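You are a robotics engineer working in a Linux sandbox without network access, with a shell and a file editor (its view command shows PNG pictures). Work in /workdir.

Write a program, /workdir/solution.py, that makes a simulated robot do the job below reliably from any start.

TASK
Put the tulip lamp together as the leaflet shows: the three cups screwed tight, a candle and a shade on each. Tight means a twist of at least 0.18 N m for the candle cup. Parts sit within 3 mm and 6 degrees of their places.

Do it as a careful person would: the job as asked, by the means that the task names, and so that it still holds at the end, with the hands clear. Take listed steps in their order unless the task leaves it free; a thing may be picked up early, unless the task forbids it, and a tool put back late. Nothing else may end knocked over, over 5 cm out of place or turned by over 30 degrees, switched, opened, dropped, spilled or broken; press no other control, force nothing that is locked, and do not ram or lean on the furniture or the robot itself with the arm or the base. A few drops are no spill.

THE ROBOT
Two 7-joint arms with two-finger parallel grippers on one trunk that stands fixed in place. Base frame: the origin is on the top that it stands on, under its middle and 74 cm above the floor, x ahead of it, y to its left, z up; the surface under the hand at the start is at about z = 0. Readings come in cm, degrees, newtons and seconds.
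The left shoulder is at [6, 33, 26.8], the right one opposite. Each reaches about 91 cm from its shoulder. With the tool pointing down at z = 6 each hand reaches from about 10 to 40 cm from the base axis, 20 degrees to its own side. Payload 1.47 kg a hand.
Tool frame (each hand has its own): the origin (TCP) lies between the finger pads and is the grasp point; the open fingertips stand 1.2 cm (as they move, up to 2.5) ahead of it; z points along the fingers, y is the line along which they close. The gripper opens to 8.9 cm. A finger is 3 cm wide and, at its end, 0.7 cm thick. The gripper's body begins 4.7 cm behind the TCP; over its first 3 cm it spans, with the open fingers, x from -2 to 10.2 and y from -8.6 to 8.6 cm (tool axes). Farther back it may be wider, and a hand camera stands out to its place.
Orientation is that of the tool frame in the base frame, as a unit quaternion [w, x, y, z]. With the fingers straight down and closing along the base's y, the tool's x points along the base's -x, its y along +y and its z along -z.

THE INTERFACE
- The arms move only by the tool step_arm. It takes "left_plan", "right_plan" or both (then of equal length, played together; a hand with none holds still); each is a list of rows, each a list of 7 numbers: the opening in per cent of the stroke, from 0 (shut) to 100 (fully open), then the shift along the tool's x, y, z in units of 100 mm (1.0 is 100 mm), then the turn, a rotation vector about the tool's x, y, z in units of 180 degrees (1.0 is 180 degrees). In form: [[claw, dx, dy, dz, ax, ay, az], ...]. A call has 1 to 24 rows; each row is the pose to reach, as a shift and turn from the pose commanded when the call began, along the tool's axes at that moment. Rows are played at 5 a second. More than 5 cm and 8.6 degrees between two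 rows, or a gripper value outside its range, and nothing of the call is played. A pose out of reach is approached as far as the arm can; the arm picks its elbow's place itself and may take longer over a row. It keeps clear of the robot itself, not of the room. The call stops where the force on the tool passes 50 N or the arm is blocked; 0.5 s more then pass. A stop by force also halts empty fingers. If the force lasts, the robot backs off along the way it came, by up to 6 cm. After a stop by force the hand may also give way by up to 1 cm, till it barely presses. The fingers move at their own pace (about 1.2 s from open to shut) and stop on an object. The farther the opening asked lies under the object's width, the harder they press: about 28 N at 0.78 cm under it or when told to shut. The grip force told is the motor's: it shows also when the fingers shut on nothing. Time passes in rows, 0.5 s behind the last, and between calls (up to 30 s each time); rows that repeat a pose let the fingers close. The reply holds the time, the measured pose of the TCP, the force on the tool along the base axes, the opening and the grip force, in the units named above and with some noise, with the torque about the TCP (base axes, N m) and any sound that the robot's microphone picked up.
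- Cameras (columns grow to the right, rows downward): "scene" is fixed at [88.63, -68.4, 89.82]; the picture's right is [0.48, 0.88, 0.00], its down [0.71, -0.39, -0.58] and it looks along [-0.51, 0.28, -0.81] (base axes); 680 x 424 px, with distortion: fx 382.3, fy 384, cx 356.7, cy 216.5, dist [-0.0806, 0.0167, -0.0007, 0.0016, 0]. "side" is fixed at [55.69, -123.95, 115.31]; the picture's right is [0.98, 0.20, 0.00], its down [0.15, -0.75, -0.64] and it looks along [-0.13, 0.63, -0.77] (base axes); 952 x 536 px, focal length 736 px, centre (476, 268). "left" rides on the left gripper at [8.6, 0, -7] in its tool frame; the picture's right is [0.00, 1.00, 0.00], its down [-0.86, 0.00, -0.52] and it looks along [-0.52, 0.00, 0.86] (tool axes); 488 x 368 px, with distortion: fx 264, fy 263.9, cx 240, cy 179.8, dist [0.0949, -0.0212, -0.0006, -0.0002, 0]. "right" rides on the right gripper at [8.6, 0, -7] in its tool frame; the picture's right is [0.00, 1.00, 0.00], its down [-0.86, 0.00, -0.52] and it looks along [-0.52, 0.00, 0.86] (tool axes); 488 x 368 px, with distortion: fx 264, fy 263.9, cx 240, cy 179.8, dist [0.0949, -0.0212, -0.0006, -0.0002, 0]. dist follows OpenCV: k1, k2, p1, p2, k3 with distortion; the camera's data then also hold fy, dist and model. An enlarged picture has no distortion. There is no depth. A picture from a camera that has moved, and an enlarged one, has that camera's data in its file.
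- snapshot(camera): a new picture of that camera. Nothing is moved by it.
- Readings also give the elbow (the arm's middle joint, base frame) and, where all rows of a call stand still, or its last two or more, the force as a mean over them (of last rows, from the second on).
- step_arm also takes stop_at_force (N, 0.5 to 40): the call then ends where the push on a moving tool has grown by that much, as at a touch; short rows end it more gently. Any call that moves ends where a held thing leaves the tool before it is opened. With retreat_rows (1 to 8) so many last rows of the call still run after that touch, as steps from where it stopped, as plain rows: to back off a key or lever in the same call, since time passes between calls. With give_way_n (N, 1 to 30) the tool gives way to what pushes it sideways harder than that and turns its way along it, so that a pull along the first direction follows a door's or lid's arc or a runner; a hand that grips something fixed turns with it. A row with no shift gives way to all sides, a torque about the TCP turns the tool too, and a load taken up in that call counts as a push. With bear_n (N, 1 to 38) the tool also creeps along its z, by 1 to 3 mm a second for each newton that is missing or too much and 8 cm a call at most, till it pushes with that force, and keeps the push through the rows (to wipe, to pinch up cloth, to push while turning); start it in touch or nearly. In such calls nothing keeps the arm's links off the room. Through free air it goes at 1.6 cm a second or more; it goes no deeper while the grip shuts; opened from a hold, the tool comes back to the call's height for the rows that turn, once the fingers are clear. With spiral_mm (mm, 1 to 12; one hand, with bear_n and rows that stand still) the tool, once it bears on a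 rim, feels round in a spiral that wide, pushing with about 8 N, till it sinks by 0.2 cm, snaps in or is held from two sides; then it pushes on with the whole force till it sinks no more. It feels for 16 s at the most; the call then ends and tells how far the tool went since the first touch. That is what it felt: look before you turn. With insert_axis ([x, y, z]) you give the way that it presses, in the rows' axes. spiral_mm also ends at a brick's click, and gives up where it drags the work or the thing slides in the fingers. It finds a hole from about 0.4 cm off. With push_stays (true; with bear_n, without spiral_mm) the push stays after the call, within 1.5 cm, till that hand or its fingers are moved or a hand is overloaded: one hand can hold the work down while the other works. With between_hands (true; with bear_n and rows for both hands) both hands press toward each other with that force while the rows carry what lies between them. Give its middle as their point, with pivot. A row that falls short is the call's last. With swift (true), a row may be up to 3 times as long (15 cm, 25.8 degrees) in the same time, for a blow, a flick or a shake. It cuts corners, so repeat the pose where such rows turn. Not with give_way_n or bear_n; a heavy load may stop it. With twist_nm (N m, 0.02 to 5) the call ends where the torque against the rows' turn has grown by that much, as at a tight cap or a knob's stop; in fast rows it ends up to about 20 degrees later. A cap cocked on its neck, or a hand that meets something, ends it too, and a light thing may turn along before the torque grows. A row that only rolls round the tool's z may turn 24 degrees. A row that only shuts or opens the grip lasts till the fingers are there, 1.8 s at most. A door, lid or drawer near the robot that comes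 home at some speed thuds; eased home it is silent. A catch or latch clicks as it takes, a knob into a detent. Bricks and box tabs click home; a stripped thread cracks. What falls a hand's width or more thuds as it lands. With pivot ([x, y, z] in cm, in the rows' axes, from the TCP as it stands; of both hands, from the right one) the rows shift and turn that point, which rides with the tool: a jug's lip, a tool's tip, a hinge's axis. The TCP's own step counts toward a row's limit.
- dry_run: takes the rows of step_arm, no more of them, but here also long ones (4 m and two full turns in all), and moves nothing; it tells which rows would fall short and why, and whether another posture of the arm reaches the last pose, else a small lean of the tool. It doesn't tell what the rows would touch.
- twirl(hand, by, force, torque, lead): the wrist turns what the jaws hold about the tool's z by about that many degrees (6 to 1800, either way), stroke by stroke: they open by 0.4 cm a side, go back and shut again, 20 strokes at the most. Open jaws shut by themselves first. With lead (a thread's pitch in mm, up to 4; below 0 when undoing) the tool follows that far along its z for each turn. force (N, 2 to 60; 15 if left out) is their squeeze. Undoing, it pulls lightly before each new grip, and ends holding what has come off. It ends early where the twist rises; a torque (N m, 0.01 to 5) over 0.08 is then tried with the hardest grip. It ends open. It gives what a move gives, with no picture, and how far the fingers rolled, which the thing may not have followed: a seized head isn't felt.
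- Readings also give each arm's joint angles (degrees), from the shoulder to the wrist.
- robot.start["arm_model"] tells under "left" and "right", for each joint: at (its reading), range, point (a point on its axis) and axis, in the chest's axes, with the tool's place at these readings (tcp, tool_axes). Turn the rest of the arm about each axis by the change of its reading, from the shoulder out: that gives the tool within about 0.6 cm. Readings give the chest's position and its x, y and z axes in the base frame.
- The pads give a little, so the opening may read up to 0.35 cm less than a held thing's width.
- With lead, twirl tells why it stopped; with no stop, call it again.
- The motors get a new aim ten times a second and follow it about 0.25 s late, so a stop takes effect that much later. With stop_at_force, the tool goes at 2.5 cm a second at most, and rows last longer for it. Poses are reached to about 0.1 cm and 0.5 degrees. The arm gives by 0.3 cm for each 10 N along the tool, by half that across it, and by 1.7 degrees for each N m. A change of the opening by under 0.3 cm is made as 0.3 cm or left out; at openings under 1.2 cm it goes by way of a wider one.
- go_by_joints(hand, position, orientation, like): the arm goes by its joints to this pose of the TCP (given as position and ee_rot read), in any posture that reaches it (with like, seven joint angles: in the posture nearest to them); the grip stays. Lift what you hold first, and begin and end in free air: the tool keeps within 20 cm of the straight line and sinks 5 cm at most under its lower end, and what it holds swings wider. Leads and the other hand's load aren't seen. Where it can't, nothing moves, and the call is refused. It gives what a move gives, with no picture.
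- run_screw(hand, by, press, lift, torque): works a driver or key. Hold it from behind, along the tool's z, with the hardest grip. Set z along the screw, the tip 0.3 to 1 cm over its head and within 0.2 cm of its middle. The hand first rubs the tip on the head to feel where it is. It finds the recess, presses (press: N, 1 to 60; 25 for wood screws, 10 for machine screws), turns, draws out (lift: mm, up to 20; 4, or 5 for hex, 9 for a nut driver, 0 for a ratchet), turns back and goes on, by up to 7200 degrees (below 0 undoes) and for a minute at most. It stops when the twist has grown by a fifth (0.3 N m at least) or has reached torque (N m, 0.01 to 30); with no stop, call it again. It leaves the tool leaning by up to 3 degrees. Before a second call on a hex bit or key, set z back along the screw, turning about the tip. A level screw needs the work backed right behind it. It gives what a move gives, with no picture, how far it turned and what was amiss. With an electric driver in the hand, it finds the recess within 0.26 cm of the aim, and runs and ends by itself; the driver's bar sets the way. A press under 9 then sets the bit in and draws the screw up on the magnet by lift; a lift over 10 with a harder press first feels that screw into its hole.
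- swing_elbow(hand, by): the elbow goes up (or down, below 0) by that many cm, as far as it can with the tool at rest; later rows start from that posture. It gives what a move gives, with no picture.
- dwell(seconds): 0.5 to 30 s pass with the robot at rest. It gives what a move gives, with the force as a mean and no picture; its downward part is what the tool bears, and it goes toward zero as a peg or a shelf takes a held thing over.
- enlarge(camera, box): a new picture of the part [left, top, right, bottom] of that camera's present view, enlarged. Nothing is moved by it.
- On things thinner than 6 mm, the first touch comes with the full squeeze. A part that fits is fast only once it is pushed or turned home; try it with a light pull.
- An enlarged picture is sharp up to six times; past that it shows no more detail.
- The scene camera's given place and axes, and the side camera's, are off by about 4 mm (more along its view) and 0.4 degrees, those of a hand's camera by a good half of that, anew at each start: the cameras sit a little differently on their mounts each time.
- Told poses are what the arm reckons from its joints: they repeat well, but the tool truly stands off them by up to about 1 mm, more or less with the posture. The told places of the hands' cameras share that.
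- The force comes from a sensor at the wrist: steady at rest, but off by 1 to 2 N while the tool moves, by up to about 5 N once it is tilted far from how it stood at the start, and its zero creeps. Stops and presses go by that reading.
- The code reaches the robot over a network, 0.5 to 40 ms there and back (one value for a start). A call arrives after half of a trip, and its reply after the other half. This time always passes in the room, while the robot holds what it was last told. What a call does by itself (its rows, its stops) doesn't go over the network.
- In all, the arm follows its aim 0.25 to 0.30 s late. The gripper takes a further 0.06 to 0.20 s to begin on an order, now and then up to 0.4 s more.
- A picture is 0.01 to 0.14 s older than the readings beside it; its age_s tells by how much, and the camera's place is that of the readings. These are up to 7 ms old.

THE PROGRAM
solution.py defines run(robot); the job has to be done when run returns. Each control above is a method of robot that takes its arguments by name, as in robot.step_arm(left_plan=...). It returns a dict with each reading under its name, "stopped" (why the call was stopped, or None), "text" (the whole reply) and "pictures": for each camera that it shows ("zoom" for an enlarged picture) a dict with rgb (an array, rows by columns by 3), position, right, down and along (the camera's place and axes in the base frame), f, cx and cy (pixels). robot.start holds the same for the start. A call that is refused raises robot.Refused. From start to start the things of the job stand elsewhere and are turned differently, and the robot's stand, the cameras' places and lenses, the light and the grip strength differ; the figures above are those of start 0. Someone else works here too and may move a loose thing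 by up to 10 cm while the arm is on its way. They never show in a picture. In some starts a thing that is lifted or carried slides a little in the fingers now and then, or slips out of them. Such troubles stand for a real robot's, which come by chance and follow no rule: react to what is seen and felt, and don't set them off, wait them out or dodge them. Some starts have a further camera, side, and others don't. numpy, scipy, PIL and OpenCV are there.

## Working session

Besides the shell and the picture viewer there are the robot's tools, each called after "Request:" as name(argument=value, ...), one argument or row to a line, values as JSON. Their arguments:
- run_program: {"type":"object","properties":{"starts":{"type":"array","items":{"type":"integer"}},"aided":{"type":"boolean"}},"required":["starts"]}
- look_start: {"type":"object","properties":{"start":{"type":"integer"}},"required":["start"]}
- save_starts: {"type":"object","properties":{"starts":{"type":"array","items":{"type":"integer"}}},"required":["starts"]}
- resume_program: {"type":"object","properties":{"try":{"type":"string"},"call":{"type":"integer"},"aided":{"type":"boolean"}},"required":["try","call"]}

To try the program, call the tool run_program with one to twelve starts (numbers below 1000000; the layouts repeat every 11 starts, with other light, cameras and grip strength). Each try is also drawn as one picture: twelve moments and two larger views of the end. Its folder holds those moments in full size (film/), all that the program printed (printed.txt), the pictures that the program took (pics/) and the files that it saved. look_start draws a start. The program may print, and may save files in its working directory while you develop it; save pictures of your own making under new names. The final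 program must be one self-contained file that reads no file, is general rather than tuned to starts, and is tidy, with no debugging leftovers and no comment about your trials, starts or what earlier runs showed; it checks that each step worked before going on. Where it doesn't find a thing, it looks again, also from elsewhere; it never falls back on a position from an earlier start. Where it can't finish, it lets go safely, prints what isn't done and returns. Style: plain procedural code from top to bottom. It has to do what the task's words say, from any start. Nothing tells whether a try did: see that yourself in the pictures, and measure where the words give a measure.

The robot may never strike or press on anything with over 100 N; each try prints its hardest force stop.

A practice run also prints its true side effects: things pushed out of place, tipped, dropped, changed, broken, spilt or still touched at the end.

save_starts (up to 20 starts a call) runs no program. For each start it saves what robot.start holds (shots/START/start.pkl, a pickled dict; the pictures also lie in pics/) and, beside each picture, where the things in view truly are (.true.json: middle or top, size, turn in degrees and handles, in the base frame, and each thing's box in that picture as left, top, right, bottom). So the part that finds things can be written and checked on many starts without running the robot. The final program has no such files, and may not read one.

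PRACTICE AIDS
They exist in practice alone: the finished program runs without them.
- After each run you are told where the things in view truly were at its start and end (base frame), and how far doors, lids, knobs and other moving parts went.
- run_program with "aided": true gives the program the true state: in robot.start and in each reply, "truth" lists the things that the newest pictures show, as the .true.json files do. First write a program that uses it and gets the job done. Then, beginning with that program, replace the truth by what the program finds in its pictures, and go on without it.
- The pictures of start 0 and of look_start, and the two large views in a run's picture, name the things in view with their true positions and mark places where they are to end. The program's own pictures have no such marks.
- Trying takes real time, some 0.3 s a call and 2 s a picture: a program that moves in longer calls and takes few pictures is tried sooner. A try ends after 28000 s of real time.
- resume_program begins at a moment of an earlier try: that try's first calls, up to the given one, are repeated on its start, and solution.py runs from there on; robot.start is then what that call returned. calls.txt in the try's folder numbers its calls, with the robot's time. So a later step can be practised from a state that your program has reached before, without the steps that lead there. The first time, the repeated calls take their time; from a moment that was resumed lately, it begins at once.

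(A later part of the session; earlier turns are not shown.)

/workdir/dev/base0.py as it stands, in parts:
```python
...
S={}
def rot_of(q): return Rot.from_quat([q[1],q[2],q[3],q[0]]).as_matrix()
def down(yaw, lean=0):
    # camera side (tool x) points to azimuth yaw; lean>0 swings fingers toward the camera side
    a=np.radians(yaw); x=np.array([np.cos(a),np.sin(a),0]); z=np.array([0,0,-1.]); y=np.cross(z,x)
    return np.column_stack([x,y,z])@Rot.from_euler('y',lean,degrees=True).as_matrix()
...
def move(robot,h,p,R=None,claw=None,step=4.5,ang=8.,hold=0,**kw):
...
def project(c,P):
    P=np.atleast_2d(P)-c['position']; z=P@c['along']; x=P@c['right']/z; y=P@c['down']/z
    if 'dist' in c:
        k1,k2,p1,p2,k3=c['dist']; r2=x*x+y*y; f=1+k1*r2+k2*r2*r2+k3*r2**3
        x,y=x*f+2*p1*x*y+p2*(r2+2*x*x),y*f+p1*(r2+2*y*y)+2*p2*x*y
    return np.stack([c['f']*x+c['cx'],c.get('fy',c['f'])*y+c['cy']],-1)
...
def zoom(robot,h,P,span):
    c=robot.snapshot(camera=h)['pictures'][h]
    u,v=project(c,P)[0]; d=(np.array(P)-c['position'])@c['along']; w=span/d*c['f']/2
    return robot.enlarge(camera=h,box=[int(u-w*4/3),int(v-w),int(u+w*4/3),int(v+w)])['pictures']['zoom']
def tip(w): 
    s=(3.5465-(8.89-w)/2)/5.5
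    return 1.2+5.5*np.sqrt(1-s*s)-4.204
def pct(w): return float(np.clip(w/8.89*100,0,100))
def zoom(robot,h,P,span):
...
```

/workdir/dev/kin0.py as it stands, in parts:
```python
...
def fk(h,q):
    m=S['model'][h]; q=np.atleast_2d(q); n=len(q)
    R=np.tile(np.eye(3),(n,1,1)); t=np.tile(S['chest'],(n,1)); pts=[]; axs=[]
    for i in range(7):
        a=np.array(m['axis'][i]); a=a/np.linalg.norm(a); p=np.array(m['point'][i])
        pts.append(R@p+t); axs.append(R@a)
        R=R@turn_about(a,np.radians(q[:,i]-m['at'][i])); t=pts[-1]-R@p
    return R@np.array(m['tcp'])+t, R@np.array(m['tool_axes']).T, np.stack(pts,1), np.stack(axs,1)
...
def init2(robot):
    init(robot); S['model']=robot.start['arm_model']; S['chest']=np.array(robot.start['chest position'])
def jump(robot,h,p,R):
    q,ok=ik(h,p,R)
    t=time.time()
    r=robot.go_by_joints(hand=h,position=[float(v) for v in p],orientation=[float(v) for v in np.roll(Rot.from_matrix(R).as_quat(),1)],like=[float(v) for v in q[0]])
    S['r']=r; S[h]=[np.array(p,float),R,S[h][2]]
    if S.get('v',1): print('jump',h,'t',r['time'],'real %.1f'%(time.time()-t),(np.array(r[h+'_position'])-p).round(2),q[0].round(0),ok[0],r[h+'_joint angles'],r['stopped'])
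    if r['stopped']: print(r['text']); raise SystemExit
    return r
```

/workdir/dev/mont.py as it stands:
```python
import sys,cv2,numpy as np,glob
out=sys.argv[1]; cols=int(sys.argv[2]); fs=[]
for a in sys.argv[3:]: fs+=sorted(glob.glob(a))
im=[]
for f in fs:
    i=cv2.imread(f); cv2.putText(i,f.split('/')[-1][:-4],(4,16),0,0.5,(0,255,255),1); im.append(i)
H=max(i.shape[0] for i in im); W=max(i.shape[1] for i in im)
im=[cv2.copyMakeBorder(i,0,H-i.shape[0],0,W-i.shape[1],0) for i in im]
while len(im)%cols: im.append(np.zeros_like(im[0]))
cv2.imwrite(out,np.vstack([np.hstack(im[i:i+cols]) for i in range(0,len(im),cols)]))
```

Request:
run_program(
  starts=[10],
)

```text
start 10: the program ran to its end; ended at 18 s after 35 calls; force stops 0; side effects: none; picture: runs/006_start10/film.png
truly, at the start (base frame, cm): red stem middle [27.2, -8.4, 2.6], turned -122.0 degrees; brass collar middle [41.8, 54.0, 0.6], turned 164.0 degrees; brass branch middle [38.3, 15.5, 1.7], turned -132.0 degrees; drip dish middle [34.9, 49.9, 0.6], turned 75.0 degrees; white candle middle [17.2, 26.6, 3.5], turned -40.0 degrees; tulip shade middle [22.2, 40.1, 4.3], turned -98.0 degrees; drip dish middle [57.4, 56.1, 0.6], turned 108.0 degrees; white candle middle [25.3, 8.7, 3.5], turned -64.0 degrees; tulip shade middle [23.0, 1.6, 4.3], turned -30.0 degrees; drip dish middle [73.4, 49.0, 0.6], turned 24.0 degrees; white candle middle [10.8, 23.5, 3.5], turned 83.0 degrees; tulip shade middle [3.9, 9.8, 4.3], turned 141.0 degrees; candle cup middle [45.4, 44.0, 1.8], turned -94.0 degrees; candle cup middle [62.0, 44.0, 1.8], turned -55.0 degrees; candle cup middle [48.3, 36.1, 1.8], turned -45.0 degrees; lamp leaflet middle [62.1, 6.2, 13.3], turned -121.0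 degrees
truly, at the end (base frame, cm): red stem middle [27.2, -8.4, 2.6], turned -122.0 degrees; brass collar middle [41.8, 54.0, 0.6], turned 164.0 degrees; brass branch middle [38.3, 15.5, 1.7], turned -132.0 degrees; drip dish middle [34.9, 49.9, 0.6], turned 75.0 degrees; white candle middle [17.2, 26.6, 3.5], turned -40.0 degrees; tulip shade middle [22.2, 40.1, 4.3], turned -98.0 degrees; drip dish middle [57.4, 56.1, 0.6], turned 108.0 degrees; white candle middle [25.3, 8.7, 3.5], turned -64.0 degrees; tulip shade middle [23.0, 1.6, 4.3], turned -30.0 degrees; drip dish middle [73.4, 49.0, 0.6], turned 24.0 degrees; white candle middle [10.8, 23.5, 3.5], turned 83.0 degrees; tulip shade middle [3.9, 9.8, 4.3], turned 141.0 degrees; candle cup middle [45.4, 44.0, 1.8], turned -94.0 degrees; candle cup middle [62.0, 44.0, 1.8], turned -55.0 degrees; candle cup middle [48.3, 36.1, 1.8], turned -45.0 degrees; lamp foot middle [35.6, 28.1, 6.7], turned -135.0 degrees
 last pose from here; it does with the tool turned by [0.0, 15.0, 0.0] degrees about the base axes)
11 90 0 w 1 (row 1: joint 2, 4 at its end (1 is at the shoulder); short by 7.1 cm and 27.0 degrees; no clear posture reaches the last pose from here)
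11 0 -25 
11 90 0 w 1 (row 1: joint 2, 4 at its end (1 is at the shoulder); short by 7.1 cm and 27.0 degrees; no clear posture reaches the last pose from here)
13 0 0 w 1 (row 1: joint 2, 4 at its end (1 is at the shoulder); short by 5.4 cm and 0.0 degrees; another posture of the arm reaches the last pose)
13 90 0 w 1 (row 1: joint 2, 4 at its end (1 is at the shoulder); short by 5.4 cm and 20.0 degrees; no clear posture reaches the last pose from here)
13 0 -25 
13 90 0 w 1 (row 1: joint 2, 4 at its end (1 is at the shoulder); short by 5.4 cm and 20.0 degrees; no clear posture reaches the last pose from here)
15 0 0 w 1 (row 1: joint 2, 4 at its end (1 is at the shoulder); short by 3.4 cm and 0.0 degrees; another posture of the arm reaches the last pose)
15 90 0 w 1 (row 1: joint 2, 4 at its end (1 is at the shoulder); short by 3.4 cm and 13.0 degrees; no clear posture reaches the last pose from here; it does with the tool turned by [0.0, 15.0, 0.0] degrees about the base axes)
15 0 -25 
15 90 0 w 1 (row 1: joint 2, 4 at its end (1 is at the shoulder); short by 3.4 cm and 13.0 degrees; no clear posture reaches the last pose from here; it does with the tool turned by [0.0, 15.0, 0.0] degrees about the base axes)
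18 0 0 
18 90 0 
18 0 -25 
18 90 0 
21 0 0 
21 90 0 
21 0 -25 
21 90 0 
10.10129714012146
left t 10.8 real 0.7 pos [30.98, 32.98, 22.0] err [-0.02 -0.02  0.  ] F [0.4, -0.1, 0.3] open 7.07 0.1 q [0.0, -46.0, 0.1, 155.7, -0.1, 70.4, 0.1] None []
left t 12.2 real 1.7 pos [30.98, 32.98, 22.0] err [-0.02 -0.02  0.  ] F [0.3, -0.2, 0.2] open 5.28 0.0 q [0.0, -46.0, 0.1, 155.7, -0.1, 70.4, 0.1] None []
left t 13.3 real 0.8 pos [30.98, 32.98, 22.0] err [-0.02 -0.02  0.  ] F [0.3, 0.0, 0.2] open 3.6 0.0 q [0.0, -46.0, 0.1, 155.7, -0.1, 70.4, 0.1] None []
left t 14.5 real 0.7 pos [30.98, 32.98, 22.0] err [-0.02 -0.02  0.  ] F [0.4, -0.1, 0.3] open 1.79 0.0 q [0.0, -46.0, 0.1, 155.7, -0.1, 70.4, 0.1] None []
left t 16.0 real 1.0 pos [30.98, 32.98, 22.0] err [-0.02 -0.02  0.  ] F [0.3, -0.2, 0.3] open 0.0 22.8 q [0.0, -46.0, 0.1, 155.7, -0.1, 70.4, 0.1] None []
left t 18.0 real 2.2 pos [30.98, 32.99, 22.0] err [-0.02 -0.01  0.  ] F [0.4, -0.1, 0.3] open 8.88 0.0 q [0.0, -46.0, 0.1, 155.7, -0.1, 70.4, 0.1] None []
```

```bash
cd /workdir; head -12 runs/006_start10/printed.txt | cut -c1-250; grep -E "left_joint|left_position" runs/005_start10/printed.txt | tail -12;  python3 - <<'EOF'
import pickle
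exec(open('dev/base0.py').read()); exec(open('dev/kin0.py').read())
class Rb: start=pickle.load(open('shots/10/start.pkl','rb'))
init2(Rb)
np.set_printoptions(suppress=True,linewidth=150,precision=2)
p,r,pts,axs=fk('left',[-40.5,-66.1,24.4,180.6,24.7,65.1,79.1]); print(p,pts)
EOF
```

```text
right t 1.2 real 1.3 pos [37.99, 3.02, 38.0] err [-0.01  0.02  0.  ] F [0.2, 0.0, -0.5] open 8.88 0.0 q [44.1, 1.5, 4.3, 90.2, -0.1, 88.1, -131.6] None []
jump right t 3.1 real 1.7 [-0.06 -0.04  0.02] [ 38. -31.   0. 117.  -0.  94. -82.] True [38.1, -31.2, 0.2, 117.2, 0.1, 94.0, -81.7] None
jump right t 5.3 real 1.8 [ 0.    0.   -0.05] [ 27. -54.   0. 129.  -0. 105.  -3.] True [25.6, -54.4, 0.4, 129.1, 0.4, 105.2, -4.0] None
jump left t 7.1 real 2.8 [-0.03  0.    0.01] [ -0. -38.   0. 138.   0.  80.  90.] True [-0.9, -37.4, 0.8, 137.8, 0.3, 79.8, 89.3] None
jump left t 9.6 real 2.3 [-0.02 -0.02  0.01] [ -0. -46.   0. 156.   0.  70.  -0.] True [0.0, -46.0, 0.1, 155.7, 0.0, 70.4, 0.1] None
9 0 0 w 1 (row 1: joint 2, 4 at its end (1 is at the shoulder); short by 8.6 cm and 0.0 degrees; no clear posture reaches the last pose from here; it does with the tool turned by [0.0, 30.0, 0.0] degrees about the base axes)
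9 90 0 w 1 (row 1: joint 2, 4 at its end (1 is at the shoulder); short by 8.6 cm and 30.0 degrees; no clear posture reaches the last pose from here)
9 0 -25 
9 90 0 w 1 (row 1: joint 2, 4 at its end (1 is at the shoulder); short by 8.6 cm and 30.0 degrees; no clear posture reaches the last pose from here)
11 0 0 w 1 (row 1: joint 2, 4 at its end (1 is at the shoulder); short by 7.1 cm and 0.0 degrees; no clear posture reaches the last pose from here; it does with the tool turned by [0.0, 15.0, 0.0] degrees about the base axes)
11 90 0 w 1 (row 1: joint 2, 4 at its end (1 is at the shoulder); short by 7.1 cm and 27.0 degrees; no clear posture reaches the last pose from here)
11 0 -25 
left_position: [46.54, 77.89, 49.4]
left_joint angles: [-175.4, -83.4, 39.9, 86.2, 88.9, 94.2, 175.4]
left_position: [25.31, 8.8, 7.2]
left_joint angles: [-27.2, -74.1, 80.1, 153.6, 74.0, 80.1, 89.2]
left_position: [22.18, 40.09, 9.1]
left_joint angles: [19.3, -84.4, -57.6, 178.3, -57.6, 85.5, 138.1]
left_position: [46.02, 75.04, 50.43]
left_joint angles: [-175.4, -73.4, 41.7, 76.7, 82.4, 103.6, 175.6]
left_position: [46.51, 77.14, 50.1]
left_joint angles: [-175.2, -84.0, 38.2, 87.0, 89.7, 94.9, 175.3]
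left_position: [22.37, 40.14, 10.66]
left_joint angles: [-40.5, -66.1, 24.4, 180.6, 24.7, 65.1, 79.1]
[[22.39 40.08 10.7 ]] [[[  6.01  33.    26.83]
  [  6.01  33.    26.83]
  [-14.36  15.61  38.7 ]
  [-11.48  15.21  43.08]
  [ 16.44  35.04  35.32]
  [ 16.44  35.04  35.32]
  [ 22.26  40.04  25.68]]]
```

```bash
cd /workdir; cat dev/base0.py dev/kin0.py - > solution.py <<'EOF'
def run(robot):
    init2(robot); S['v']=0
    h='left'
    sc=robot.start['pictures']['scene']
    move(robot,'right',[38,3,38]);
    jump(robot,'right',[30,-14,40],down(120))
    jump(robot,'right',[20,-33,40],down(0))
    items=[('stem',(27.2,-8.4),3.9,2.9,-30),('shade',(23.0,1.6),7.0,5.5,0),('none',None,0,0,0)]
    mid=sc['position']+sc['along']*42
    Rs=np.column_stack([sc['along'],np.cross(sc['down'],sc['along']),sc['down']])
    out={}
    for name,xy,zt,w,yaw in items:
        o=out[name]={}
        R=down(yaw); z=zt+tip(w)
        if xy:
            jump(robot,h,[35,25,32],down(0))
            jump(robot,h,[*xy,25],R)
            move(robot,h,[*xy,z+9],R,claw=pct(min(8.89,w+2.5)))
            o['hover']=zoom(robot,h,[*xy,zt],10)
            move(robot,h,[*xy,z],R)
            o['at']=zoom(robot,h,[*xy,zt],8)
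            r=move(robot,h,[*xy,z],R,claw=pct(w-0.6),hold=2)
            print(name,r['left_opening'],r['left_finger_force'],r['left_position'],z)
            move(robot,h,[*xy,30],R)
            o['held']=zoom(robot,h,[*xy,30-z+zt],9)
        jump(robot,h,[35,25,36],down(0))
        jump(robot,h,[42,55,42],down(-20))
        hgt={'stem':5.2,'shade':8.5,'none':2*z+8}[name]
        def show(Rt,key,span=hgt+1.5):
            r=move(robot,h,mid-Rt@np.array([0,0,z-hgt/2]),Rt)
            o[key]=(zoom(robot,'scene',mid,span),r['left_position'],r['left_ee_rot'],z,r['left_opening'])
        show(Rs,'side')
        if xy:
            show(Rs@Rot.from_euler('y',-40,degrees=True).as_matrix(),'under')
            show(Rs,'side')
            move(robot,h,[42,55,42],down(-20))
            jump(robot,h,[35,25,36],down(0))
            jump(robot,h,[*xy,25],R)
            move(robot,h,[*xy,z+1.5],R)
            move(robot,h,[*xy,z-0.2],R,stop_at_force=3)
            move(robot,h,S[h][0],R,claw=pct(min(8.89,w+2.5)),hold=2)
            move(robot,h,[*xy,30],R)
        else:
            for c in (100,50,15):
                move(robot,h,S[h][0],claw=c); show(Rs,'g%d'%c,22)
            show(Rs@Rot.from_euler('z',88,degrees=True).as_matrix(),'prof',22)
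            hgt=2*z+30
            show(Rs@Rot.from_euler('z',88,degrees=True).as_matrix(),'prof2',36)
        pickle.dump(out,open('parts.pkl','wb'))
EOF
```

```text
(no output)
```

Request:
run_program(
  starts=[10],
)

```text
start 10: the program ran to its end; ended at 94 s after 68 calls; force stops 0; side effects: none; picture: runs/007_start10/film.png
truly, at the start (base frame, cm): red stem middle [27.2, -8.4, 2.6], turned -122.0 degrees; brass collar middle [41.8, 54.0, 0.6], turned 164.0 degrees; brass branch middle [38.3, 15.5, 1.7], turned -132.0 degrees; drip dish middle [34.9, 49.9, 0.6], turned 75.0 degrees; white candle middle [17.2, 26.6, 3.5], turned -40.0 degrees; tulip shade middle [22.2, 40.1, 4.3], turned -98.0 degrees; drip dish middle [57.4, 56.1, 0.6], turned 108.0 degrees; white candle middle [25.3, 8.7, 3.5], turned -64.0 degrees; tulip shade middle [23.0, 1.6, 4.3], turned -30.0 degrees; drip dish middle [73.4, 49.0, 0.6], turned 24.0 degrees; white candle middle [10.8, 23.5, 3.5], turned 83.0 degrees; tulip shade middle [3.9, 9.8, 4.3], turned 141.0 degrees; candle cup middle [45.4, 44.0, 1.8], turned -94.0 degrees; candle cup middle [62.0, 44.0, 1.8], turned -55.0 degrees; candle cup middle [48.3, 36.1, 1.8], turned -45.0 degrees; lamp leaflet middle [62.1, 6.2, 13.3], turned -121.0 degrees
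truly, at the end (base frame, cm): red stem middle [27.2, -8.5, 2.6], turned -123.0 degrees; brass collar middle [41.8, 54.0, 0.6], turned 164.0 degrees; brass branch middle [38.3, 15.5, 1.7], turned -132.0 degrees; drip dish middle [34.9, 49.9, 0.6], turned 75.0 degrees; white candle middle [17.2, 26.6, 3.5], turned -40.0 degrees; tulip shade middle [22.2, 40.1, 4.3], turned -98.0 degrees; drip dish middle [57.4, 56.1, 0.6], turned 108.0 degrees; white candle middle [25.3, 8.7, 3.5], turned -64.0 degrees; tulip shade middle [23.7, 1.5, 4.3], turned -30.0 degrees; drip dish middle [73.4, 49.0, 0.6], turned 24.0 degrees; white candle middle [10.8, 23.5, 3.5], turned 83.0 degrees; tulip shade middle [3.9, 9.8, 4.3], turned 141.0 degrees; candle cup middle [45.4, 44.0, 1.8], turned -94.0 degrees; candle cup middle [62.0, 44.0, 1.8], turned -55.0 degrees; candle cup middle [48.3, 36.1, 1.8], turned -45.0 degrees
stem 2.91 16.7 [27.26, -8.41, 6.35] 6.368279940755956
time: 37.3
left_position: [27.23, -8.42, 6.34]
left_ee_rot: [0.0, 0.966, -0.257, -0.002]
left_wrist_force: [0.0, 0.1, 0.3]
left_wrist_torque: [0.03, -0.02, 0.0]
left_opening: 2.91
left_finger_force: 15.8
left_joint angles: [60.0, 14.3, 2.8, 129.0, -1.0, 36.8, 33.7]
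left_elbow: [11.89, 22.21, 53.91]
right_position: [20.0, -33.01, 40.0]
right_ee_rot: [-0.002, 1.0, -0.002, 0.0]
right_wrist_force: [0.1, -0.3, 0.1]
right_wrist_torque: [0.03, 0.02, -0.01]
right_opening: 8.88
right_finger_force: 0.0
right_joint angles: [-0.2, -61.0, 0.0, 130.8, 0.1, 110.2, 0.0]
right_elbow: [-17.11, -32.9, 45.59]
left joints allow a turn about the tool's z of: [250.0, -150.0]
chest position: [0.01, -0.0, 26.83]
chest axes: [[1.0, 0.0, 0.0], [0.0, 1.0, 0.0], [0.0, 0.0, 1.0]]
stopped in row 1 (left hand): the force on the tool changed by as much as was asked; the commanded pose now lies on the row's line, as far along as the tool got
shade 5.63 16.8 [23.02, 1.65, 9.21] 9.174990997288951
time: 72.2
left_position: [23.04, 1.64, 9.31]
left_ee_rot: [-0.001, 1.0, 0.0, 0.0]
left_wrist_force: [0.4, 0.2, 0.3]
left_wrist_torque: [0.05, 0.05, 0.0]
left_opening: 5.63
left_finger_force: 16.6
left_joint angles: [57.2, -7.9, 4.5, 150.6, 0.9, 37.4, 60.8]
left_elbow: [6.3, 31.81, 56.49]
right_position: [20.0, -33.01, 40.0]
right_ee_rot: [-0.002, 1.0, -0.002, 0.0]
right_wrist_force: [0.2, -0.1, 0.1]
right_wrist_torque: [0.01, 0.02, -0.01]
right_opening: 8.88
right_finger_force: 0.1
right_joint angles: [-0.2, -61.0, 0.0, 130.8, 0.1, 110.2, 0.0]
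right_elbow: [-17.11, -32.9, 45.59]
left joints allow a turn about the tool's z of: [240.0, -120.0]
chest position: [0.01, -0.0, 26.83]
chest axes: [[1.0, 0.0, 0.0], [0.0, 1.0, 0.0], [0.0, 0.0, 1.0]]
stopped in row 1 (left hand): the force on the tool changed by as much as was asked; the commanded pose now lies on the row's line, as far along as the tool got
```

```bash
cd /workdir; cp runs/007_start10/parts.pkl dev/parts2.pkl; python3 -c "
import pickle,cv2,numpy as np,glob
o=pickle.load(open('dev/parts2.pkl','rb'))
rows=[]
for n in ('stem','shade'):
    im=[]
    for k in ['side','under']:
        i=o[n][k][0]['rgb'][:,90:590]; im.append(cv2.resize(i,(400,340),interpolation=cv2.INTER_AREA))
    im.append(cv2.resize(o[n]['held']['rgb'],(446,340)))
    im.append(cv2.resize(o[n]['hover']['rgb'],(446,340)))
    rows.append(np.hstack(im))
cv2.imwrite('m1.png',np.vstack(rows)[:,:,::-1])
"
```

```text
(no output)
```

View /workdir/m1.png

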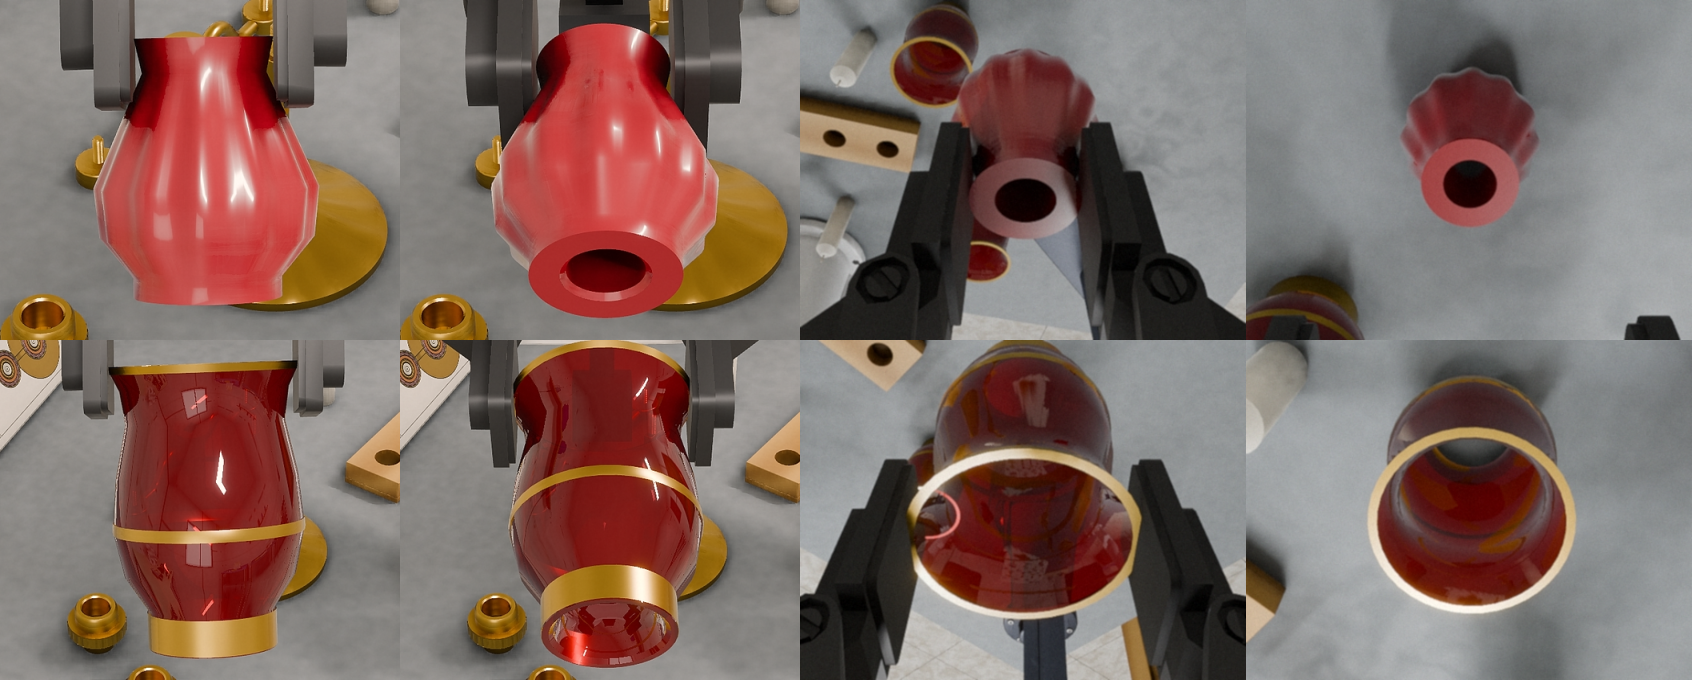

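```bash
cd /workdir; cat > dev/grid.py <<'EOF'
import pickle,cv2,numpy as np,sys
sys.path.insert(0,'dev')
from base0 import project,rot_of
def rect(e,ax,ar,zr,k,tool=False,x0=0,step=0.5):
    c,p,q,z=e[:4]; R=rot_of(q); p=np.array(p)
    A=np.arange(ar[0],ar[1],1/k); Z=np.arange(zr[1],zr[0],-1/k)
    a,zz=np.meshgrid(A,Z)
    P=p+a[...,None]*R[:,ax]+((0 if tool else z)-zz)[...,None]*R[:,2]+x0*R[:,1-ax]
    uv=project(c,P.reshape(-1,3)).reshape(*a.shape,2).astype(np.float32)
    im=cv2.remap(c['rgb'],uv[...,0],uv[...,1],cv2.INTER_LINEAR); g=im.copy()
    for v in np.arange(np.ceil(ar[0]),ar[1],step):
        cv2.line(g,(int((v-ar[0])*k),0),(int((v-ar[0])*k),9999),(0,255,255) if v%1==0 else (0,0,255),1)
    for v in np.arange(np.ceil(zr[0])-1,zr[1],step):
        cv2.line(g,(0,int((zr[1]-v)*k)),(9999,int((zr[1]-v)*k)),(0,255,255) if v%1==0 else (0,0,255),1)
    im=cv2.addWeighted(im,.65,g,.35,0)
    for v in np.arange(np.ceil(ar[0]),ar[1],2*step): cv2.putText(im,'%d'%v,(int((v-ar[0])*k),12),0,.4,(0,255,0),1)
    for v in np.arange(np.ceil(zr[0]),zr[1],2*step): cv2.putText(im,'%d'%v,(0,int((zr[1]-v)*k)),0,.4,(0,255,0),1)
    return im
def hs(l):
    H=max(i.shape[0] for i in l); return np.hstack([cv2.copyMakeBorder(i,0,H-i.shape[0],0,4,0) for i in l])
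if __name__=='__main__':
    o=pickle.load(open('dev/parts2.pkl','rb'))['none']
    ims=[rect(o[k],1,(-10,10),(-5,17),26,True,step=1) for k in ('g100','g50')]+[rect(o['prof2'],0,(-9,13),(-5,30),17,True,step=1)]
    cv2.imwrite('m1.png',hs(ims)[:,:,::-1])
EOF
python3 dev/grid.py
```

```text
(no output)
```

View /workdir/m1.png

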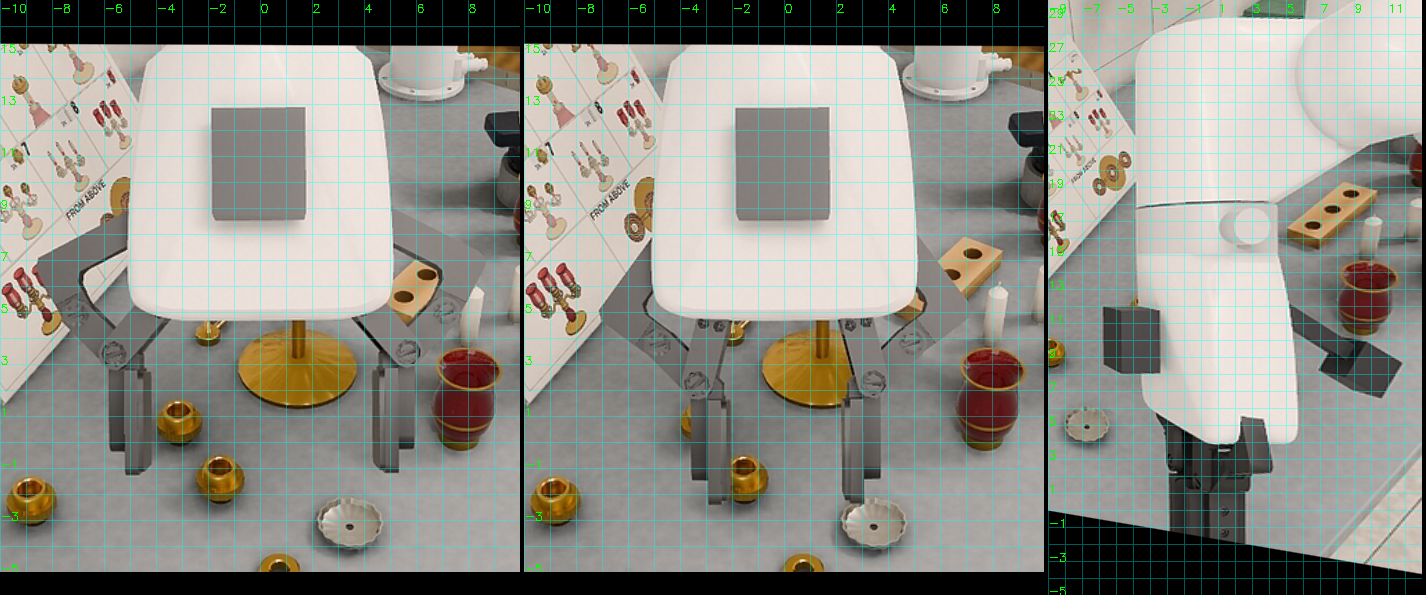

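```bash
cd /workdir; python3 - <<'EOF'
import sys; sys.path.insert(0,'dev')
from grid import *
o=pickle.load(open('dev/parts2.pkl','rb')); p=pickle.load(open('dev/parts1.pkl','rb'))
a=hs([rect(o['stem']['side'],1,(-3,3),(-0.7,6),80),rect(o['shade']['side'],1,(-3.5,3.5),(-0.7,9.2),70),rect(p['candle']['side0'],1,(-1.6,1.6),(-0.7,8),80),rect(p['cup']['over0'],1,(-2.6,2.6),(-0.7,4.2),90)])
b=hs([rect(p['dish']['side0'],1,(-3.2,3.2),(-0.7,1.9),80),rect(p['collar']['side0'],1,(-2.2,2.2),(-0.7,1.9),80),rect(p['branch']['long2'],0,(2.5,10.5),(-0.7,3.9),80)])
W=max(a.shape[1],b.shape[1]); cv2.imwrite('m1.png',np.vstack([cv2.copyMakeBorder(i,0,4,0,W-i.shape[1],0) for i in (a,b)])[:,:,::-1])
EOF
```

```text
(no output)
```

View /workdir/m1.png

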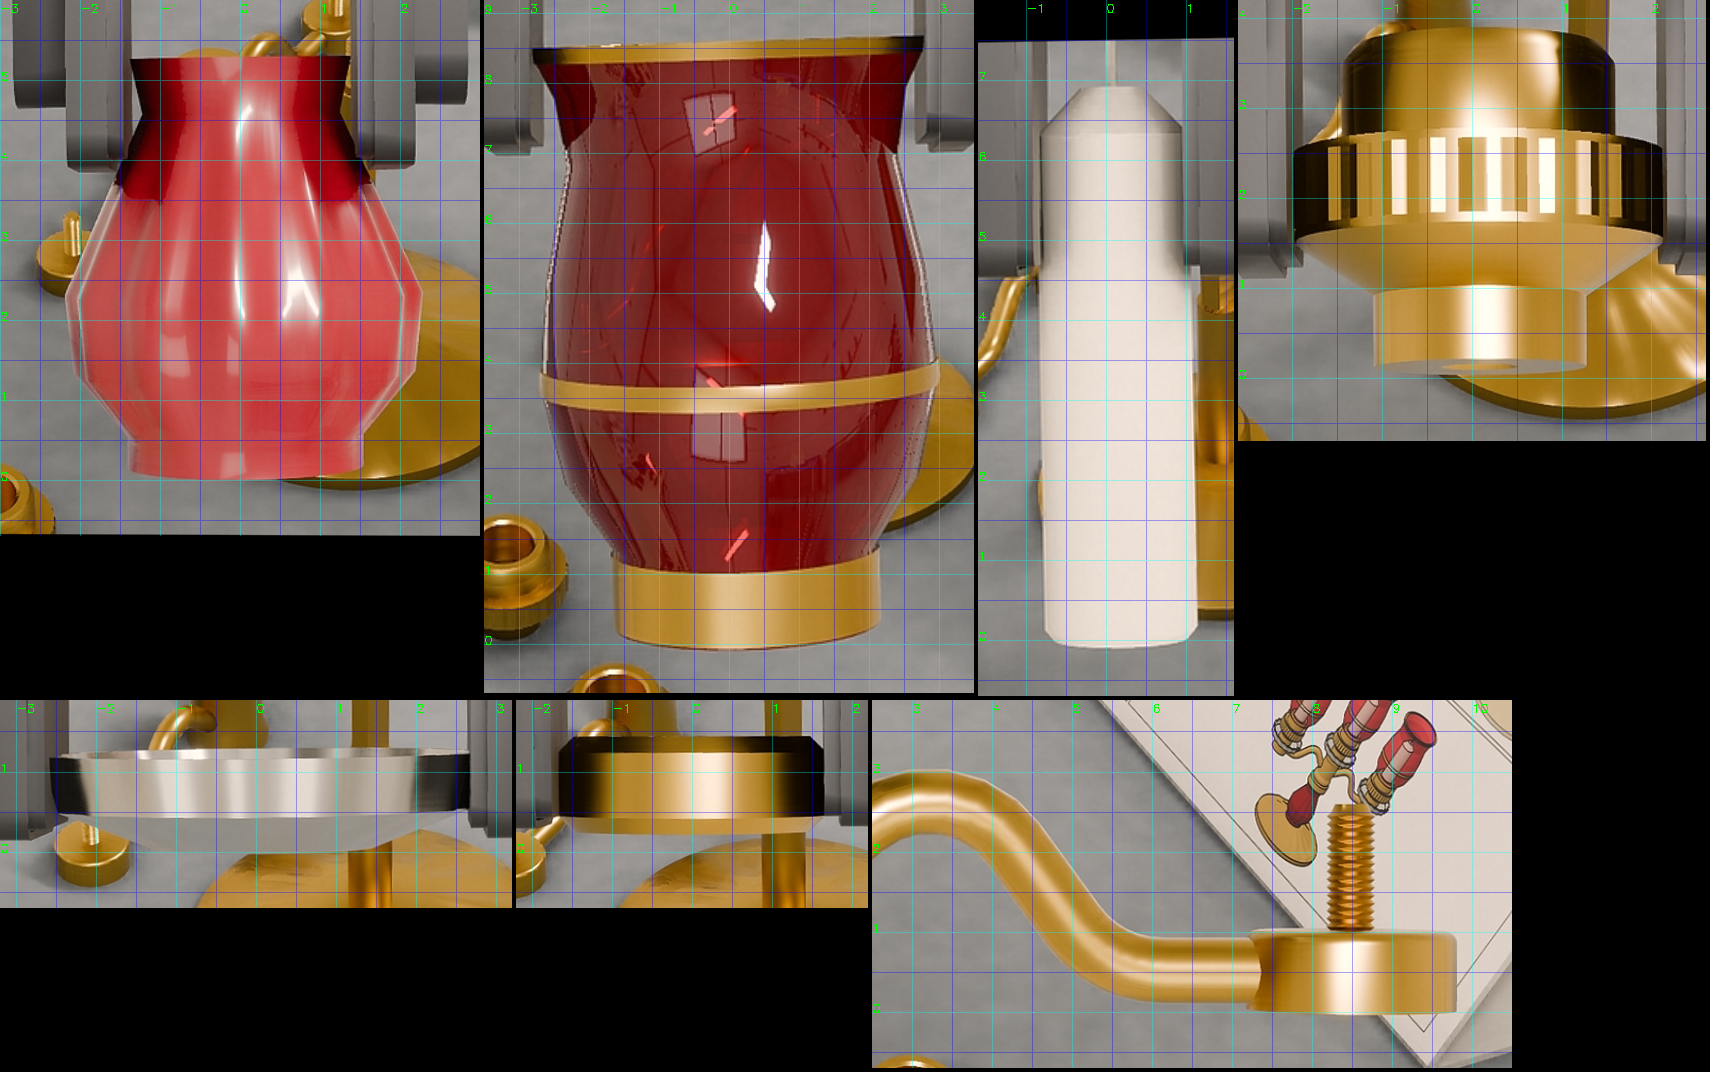

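```bash
cd /workdir; sed -i "s/            print(r\['text'\])/            print('   ',r['stopped'],[l for l in r['text'].split(chr(10)) if not l.startswith(('left_','right_','chest','time','left joints','right joints'))])/" dev/base0.py; cat > dev/t1.py <<'EOF'
def brief(r,h='left'):
    print('   t',r['time'],r[h+'_position'],'F',r[h+'_wrist_force'],'T',r[h+'_wrist_torque'],r[h+'_opening'],r[h+'_finger_force'],'q7',r[h+'_joint angles'][6],[l for l in r['text'].split(chr(10)) if not l.startswith(('left_','right_','chest','time','left joints','right joints'))])
def pick(robot,h,xy,zt,w,yaw,wo=None):
    R=down(yaw); z=zt+tip(w)
    jump(robot,h,[*xy,28],R)
    move(robot,h,[*xy,z+9],R,claw=pct(min(8.89,(wo or w)+2.0)))
    move(robot,h,[*xy,z],R,step=2)
    r=move(robot,h,[*xy,z],R,claw=pct(w-1.0),hold=2); print('picked',xy); brief(r)
    move(robot,h,[*xy,28],R)
    return z
def put(robot,h,xy,yaw,z,ztop,zseat,w,release=True):
    R=down(yaw)
    jump(robot,h,[*xy,28],R)
    move(robot,h,[*xy,ztop+z+4],R)
    zoom(robot,h,[*xy,ztop+2],10)
    move(robot,h,[*xy,ztop+z+.5],R)
    r=move(robot,h,[*xy,zseat+z-.4],R,step=.4,stop_at_force=5); brief(r)
    print('bottom at',r[h+'_position'][2]-z,'want',zseat)
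    if r[h+'_position'][2]-z>zseat+.25 and release:
        r=robot.step_arm(**{h+'_plan':[[S[h][2],0,0,0,0,0,0]]},bear_n=10,spiral_mm=4); brief(r); S['r']=r; S[h][0]=np.array(r[h+'_position'])
        print('bottom at',r[h+'_position'][2]-z,'want',zseat)
    if release:
        move(robot,h,S[h][0],claw=pct(w+1.5),hold=2)
        move(robot,h,[*xy,ztop+z+4],R)
        zoom(robot,h,[*xy,zseat+1],10)
        move(robot,h,[*xy,28],R)
L=np.array([35.6,28.1]); U=np.array([1,1])/2**.5
EOF
cat dev/base0.py dev/kin0.py dev/t1.py - > solution.py <<'EOF'
def run(robot):
    init2(robot); S['v']=0
    h='left'
    move(robot,'right',[38,3,38]);
    jump(robot,'right',[30,-14,40],down(120))
    jump(robot,'right',[20,-33,40],down(0))
    jump(robot,h,[35,25,32],down(0))
    z=pick(robot,h,(27.2,-8.4),4.3,2.8,-30); put(robot,h,L,45,z,13.4,2.0,2.8)
    z=pick(robot,h,(41.8,54.0),0.25,3.4,45); put(robot,h,L,45,z,13.4,7.2,3.4)
    z=pick(robot,h,(38.3,15.5),0.8,2.7,48); put(robot,h,L,45,z,13.4,8.4,2.7)
    for xy,k in (((34.9,49.9),0),((57.4,56.1),1),((73.4,49),-1)):
        z=pick(robot,h,xy,0.25,5.4,45); put(robot,h,L+k*8.5*U,45,z,13.4 if k==0 else 11,11.8 if k==0 else 9.4,5.4)
    z=pick(robot,h,(62,44),1.4,4.2,20); put(robot,h,L,45,z,13.4,12,4.2,False)
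    for i in range(4):
        r=robot.twirl(hand=h,by=1800,lead=1.0,torque=0.25); brief(r); print(r[h+'_position'][2]-z)
EOF
```

```text
(no output)
```

Request:
run_program(
  starts=[10],
)

```text
start 10: the program crashed; ended at 110 s after 76 calls; force stops 0; side effects: none; picture: runs/008_start10/film.png
truly, at the start (base frame, cm): red stem middle [27.2, -8.4, 2.6], turned -122.0 degrees; brass collar middle [41.8, 54.0, 0.6], turned 164.0 degrees; brass branch middle [38.3, 15.5, 1.7], turned -132.0 degrees; drip dish middle [34.9, 49.9, 0.6], turned 75.0 degrees; white candle middle [17.2, 26.6, 3.5], turned -40.0 degrees; tulip shade middle [22.2, 40.1, 4.3], turned -98.0 degrees; drip dish middle [57.4, 56.1, 0.6], turned 108.0 degrees; white candle middle [25.3, 8.7, 3.5], turned -64.0 degrees; tulip shade middle [23.0, 1.6, 4.3], turned -30.0 degrees; drip dish middle [73.4, 49.0, 0.6], turned 24.0 degrees; white candle middle [10.8, 23.5, 3.5], turned 83.0 degrees; tulip shade middle [3.9, 9.8, 4.3], turned 141.0 degrees; candle cup middle [45.4, 44.0, 1.8], turned -94.0 degrees; candle cup middle [62.0, 44.0, 1.8], turned -55.0 degrees; candle cup middle [48.3, 36.1, 1.8], turned -45.0 degrees; lamp leaflet middle [62.1, 6.2, 13.3], turned -121.0 degrees
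truly, at the end (base frame, cm): red stem middle [35.6, 28.0, 4.6], turned -47.0 degrees; brass collar middle [35.6, 28.1, 7.8], turned 164.0 degrees; brass branch middle [32.2, 10.4, 1.7], turned -139.0 degrees; drip dish middle [35.6, 28.0, 12.2], turned 76.0 degrees; white candle middle [17.2, 26.6, 3.5], turned -40.0 degrees; tulip shade middle [22.2, 40.1, 4.3], turned -98.0 degrees; drip dish middle [42.7, 36.2, 0.6], turned -176.0 degrees; white candle middle [25.3, 8.7, 3.5], turned -64.0 degrees; tulip shade middle [23.0, 1.6, 4.3], turned -30.0 degrees; drip dish middle [73.4, 49.0, 0.6], turned 24.0 degrees; white candle middle [10.8, 23.5, 3.5], turned 83.0 degrees; tulip shade middle [3.9, 9.8, 4.3], turned 141.0 degrees; candle cup middle [45.4, 44.0, 1.8], turned -94.0 degrees; candle cup middle [62.0, 44.0, 1.8], turned -55.0 degrees; candle cup middle [48.3, 36.1, 1.8], turned -45.0 degrees; lamp foot middle [35.6, 28.1, 6.7], turned -135.0 degrees
 the row's line, as far along as the tool got"]
   t 50.0 [35.68, 28.14, 9.87] F [-0.2, 0.0, 0.4] T [-0.02, 0.0, -0.01] 3.39 26.5 q7 53.3 ["stopped in row 18 (left hand): the force on the tool changed by as much as was asked; the commanded pose now lies on the row's line, as far along as the tool got"]
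bottom at 7.182713594194842 want 7.2
picked (38.3, 15.5)
   t 61.2 [38.4, 15.44, 3.55] F [-1.5, 1.1, 7.7] T [0.07, 0.05, 0.0] 1.76 1.0 q7 77.2 []
   t 69.6 [35.62, 28.09, 11.27] F [0.1, -0.1, 0.2] T [0.02, 0.02, 0.01] 1.73 0.1 q7 53.8 []
bottom at 7.992563349814211 want 8.4
picked (34.9, 49.9)
   t 79.8 [34.89, 49.9, 2.46] F [-0.4, 0.3, 1.2] T [0.0, -0.03, 0.0] 5.44 24.7 q7 14.9 []
    stopped in row 7 (left hand): the force on the tool changed by as much as was asked; the commanded pose now lies on the row's line, as far along as the tool got ["stopped in row 7 (left hand): the force on the tool changed by as much as was asked; the commanded pose now lies on the row's line, as far along as the tool got"]
   t 87.0 [35.64, 28.03, 14.01] F [0.4, -0.1, 0.8] T [0.0, 0.03, 0.0] 5.44 24.3 q7 53.8 ["stopped in row 7 (left hand): the force on the tool changed by as much as was asked; the commanded pose now lies on the row's line, as far along as the tool got"]
bottom at 11.567405177426279 want 11.8
picked (57.4, 56.1)
   t 98.5 [57.38, 56.09, 2.45] F [-0.2, -0.1, 0.6] T [-0.01, -0.01, 0.0] 5.52 26.9 q7 19.4 []
   t 105.8 [41.62, 34.14, 11.47] F [0.2, -0.1, -0.1] T [0.02, 0.04, 0.0] 5.52 26.7 q7 42.5 []
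bottom at 9.02740517742628 want 9.4
Traceback (most recent call last):
  File "solution.py", line 144, in run
    z=pick(robot,h,xy,0.25,5.4,45); put(robot,h,L+k*8.5*U,45,z,13.4 if k==0 else 11,11.8 if k==0 else 9.4,5.4)
  File "solution.py", line 110, in pick
    jump(robot,h,[*xy,28],R)
    ~~~~^^^^^^^^^^^^^^^^^^^^
  File "solution.py", line 101, in jump
    r=robot.go_by_joints(hand=h,position=[float(v) for v in p],orientation=[float(v) for v in np.roll(Rot.from_matrix(R).as_quat(),1)],like=[float(v) for v in q[0]])
Refused: it found no way there; nothing moved
```

```bash
cd /workdir; cut -c1-420 runs/008_start10/printed.txt | grep -v "^    stopped" | head -40; tail -8 runs/008_start10/calls.txt; python3 dev/mont.py m1.png 4 'runs/008_start10/pics/*zoom.png'
```

```text
picked (27.2, -8.4)
   t 16.6 [27.19, -8.37, 6.76] F [0.0, -0.2, 0.5] T [0.01, 0.02, 0.0] 2.85 28.6 q7 33.7 []
   t 29.2 [35.54, 28.08, 8.74] F [-2.3, 0.4, 1.6] T [-0.02, -0.1, 0.02] 2.85 27.7 q7 53.5 ["stopped in row 7 (left hand): the force on the tool changed by as much as was asked; the commanded pose now lies on the row's line, as far along as the tool got"]
bottom at 1.9669115627004885 want 2.0
picked (41.8, 54.0)
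   t 40.6 [41.8, 53.99, 2.73] F [0.1, 0.0, 0.2] T [0.0, 0.03, 0.0] 3.39 26.3 q7 14.0 []
   t 50.0 [35.68, 28.14, 9.87] F [-0.2, 0.0, 0.4] T [-0.02, 0.0, -0.01] 3.39 26.5 q7 53.3 ["stopped in row 18 (left hand): the force on the tool changed by as much as was asked; the commanded pose now lies on the row's line, as far along as the tool got"]
bottom at 7.182713594194842 want 7.2
picked (38.3, 15.5)
   t 61.2 [38.4, 15.44, 3.55] F [-1.5, 1.1, 7.7] T [0.07, 0.05, 0.0] 1.76 1.0 q7 77.2 []
   t 69.6 [35.62, 28.09, 11.27] F [0.1, -0.1, 0.2] T [0.02, 0.02, 0.01] 1.73 0.1 q7 53.8 []
bottom at 7.992563349814211 want 8.4
picked (34.9, 49.9)
   t 79.8 [34.89, 49.9, 2.46] F [-0.4, 0.3, 1.2] T [0.0, -0.03, 0.0] 5.44 24.7 q7 14.9 []
   t 87.0 [35.64, 28.03, 14.01] F [0.4, -0.1, 0.8] T [0.0, 0.03, 0.0] 5.44 24.3 q7 53.8 ["stopped in row 7 (left hand): the force on the tool changed by as much as was asked; the commanded pose now lies on the row's line, as far along as the tool got"]
bottom at 11.567405177426279 want 11.8
picked (57.4, 56.1)
   t 98.5 [57.38, 56.09, 2.45] F [-0.2, -0.1, 0.6] T [-0.01, -0.01, 0.0] 5.52 26.9 q7 19.4 []
   t 105.8 [41.62, 34.14, 11.47] F [0.2, -0.1, -0.1] T [0.02, 0.04, 0.0] 5.52 26.7 q7 42.5 []
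bottom at 9.02740517742628 want 9.4
Traceback (most recent call last):
  File "solution.py", line 144, in run
    z=pick(robot,h,xy,0.25,5.4,45); put(robot,h,L+k*8.5*U,45,z,13.4 if k==0 else 11,11.8 if k==0 else 9.4,5.4)
  File "solution.py", line 110, in pick
    jump(robot,h,[*xy,28],R)
    ~~~~^^^^^^^^^^^^^^^^^^^^
  File "solution.py", line 101, in jump
    r=robot.go_by_joints(hand=h,position=[float(v) for v in p],orientation=[float(v) for v in np.roll(Rot.from_matrix(R).as_quat(),1)],like=[float(v) for v in q[0]])
Refused: it found no way there; nothing moved
68 103.0 s step_arm
69 103.0 s enlarge
70 103.8 s step_arm
71 105.8 s step_arm
72 107.3 s step_arm
73 109.1 s step_arm
74 109.1 s enlarge
75 110.4 s step_arm
```

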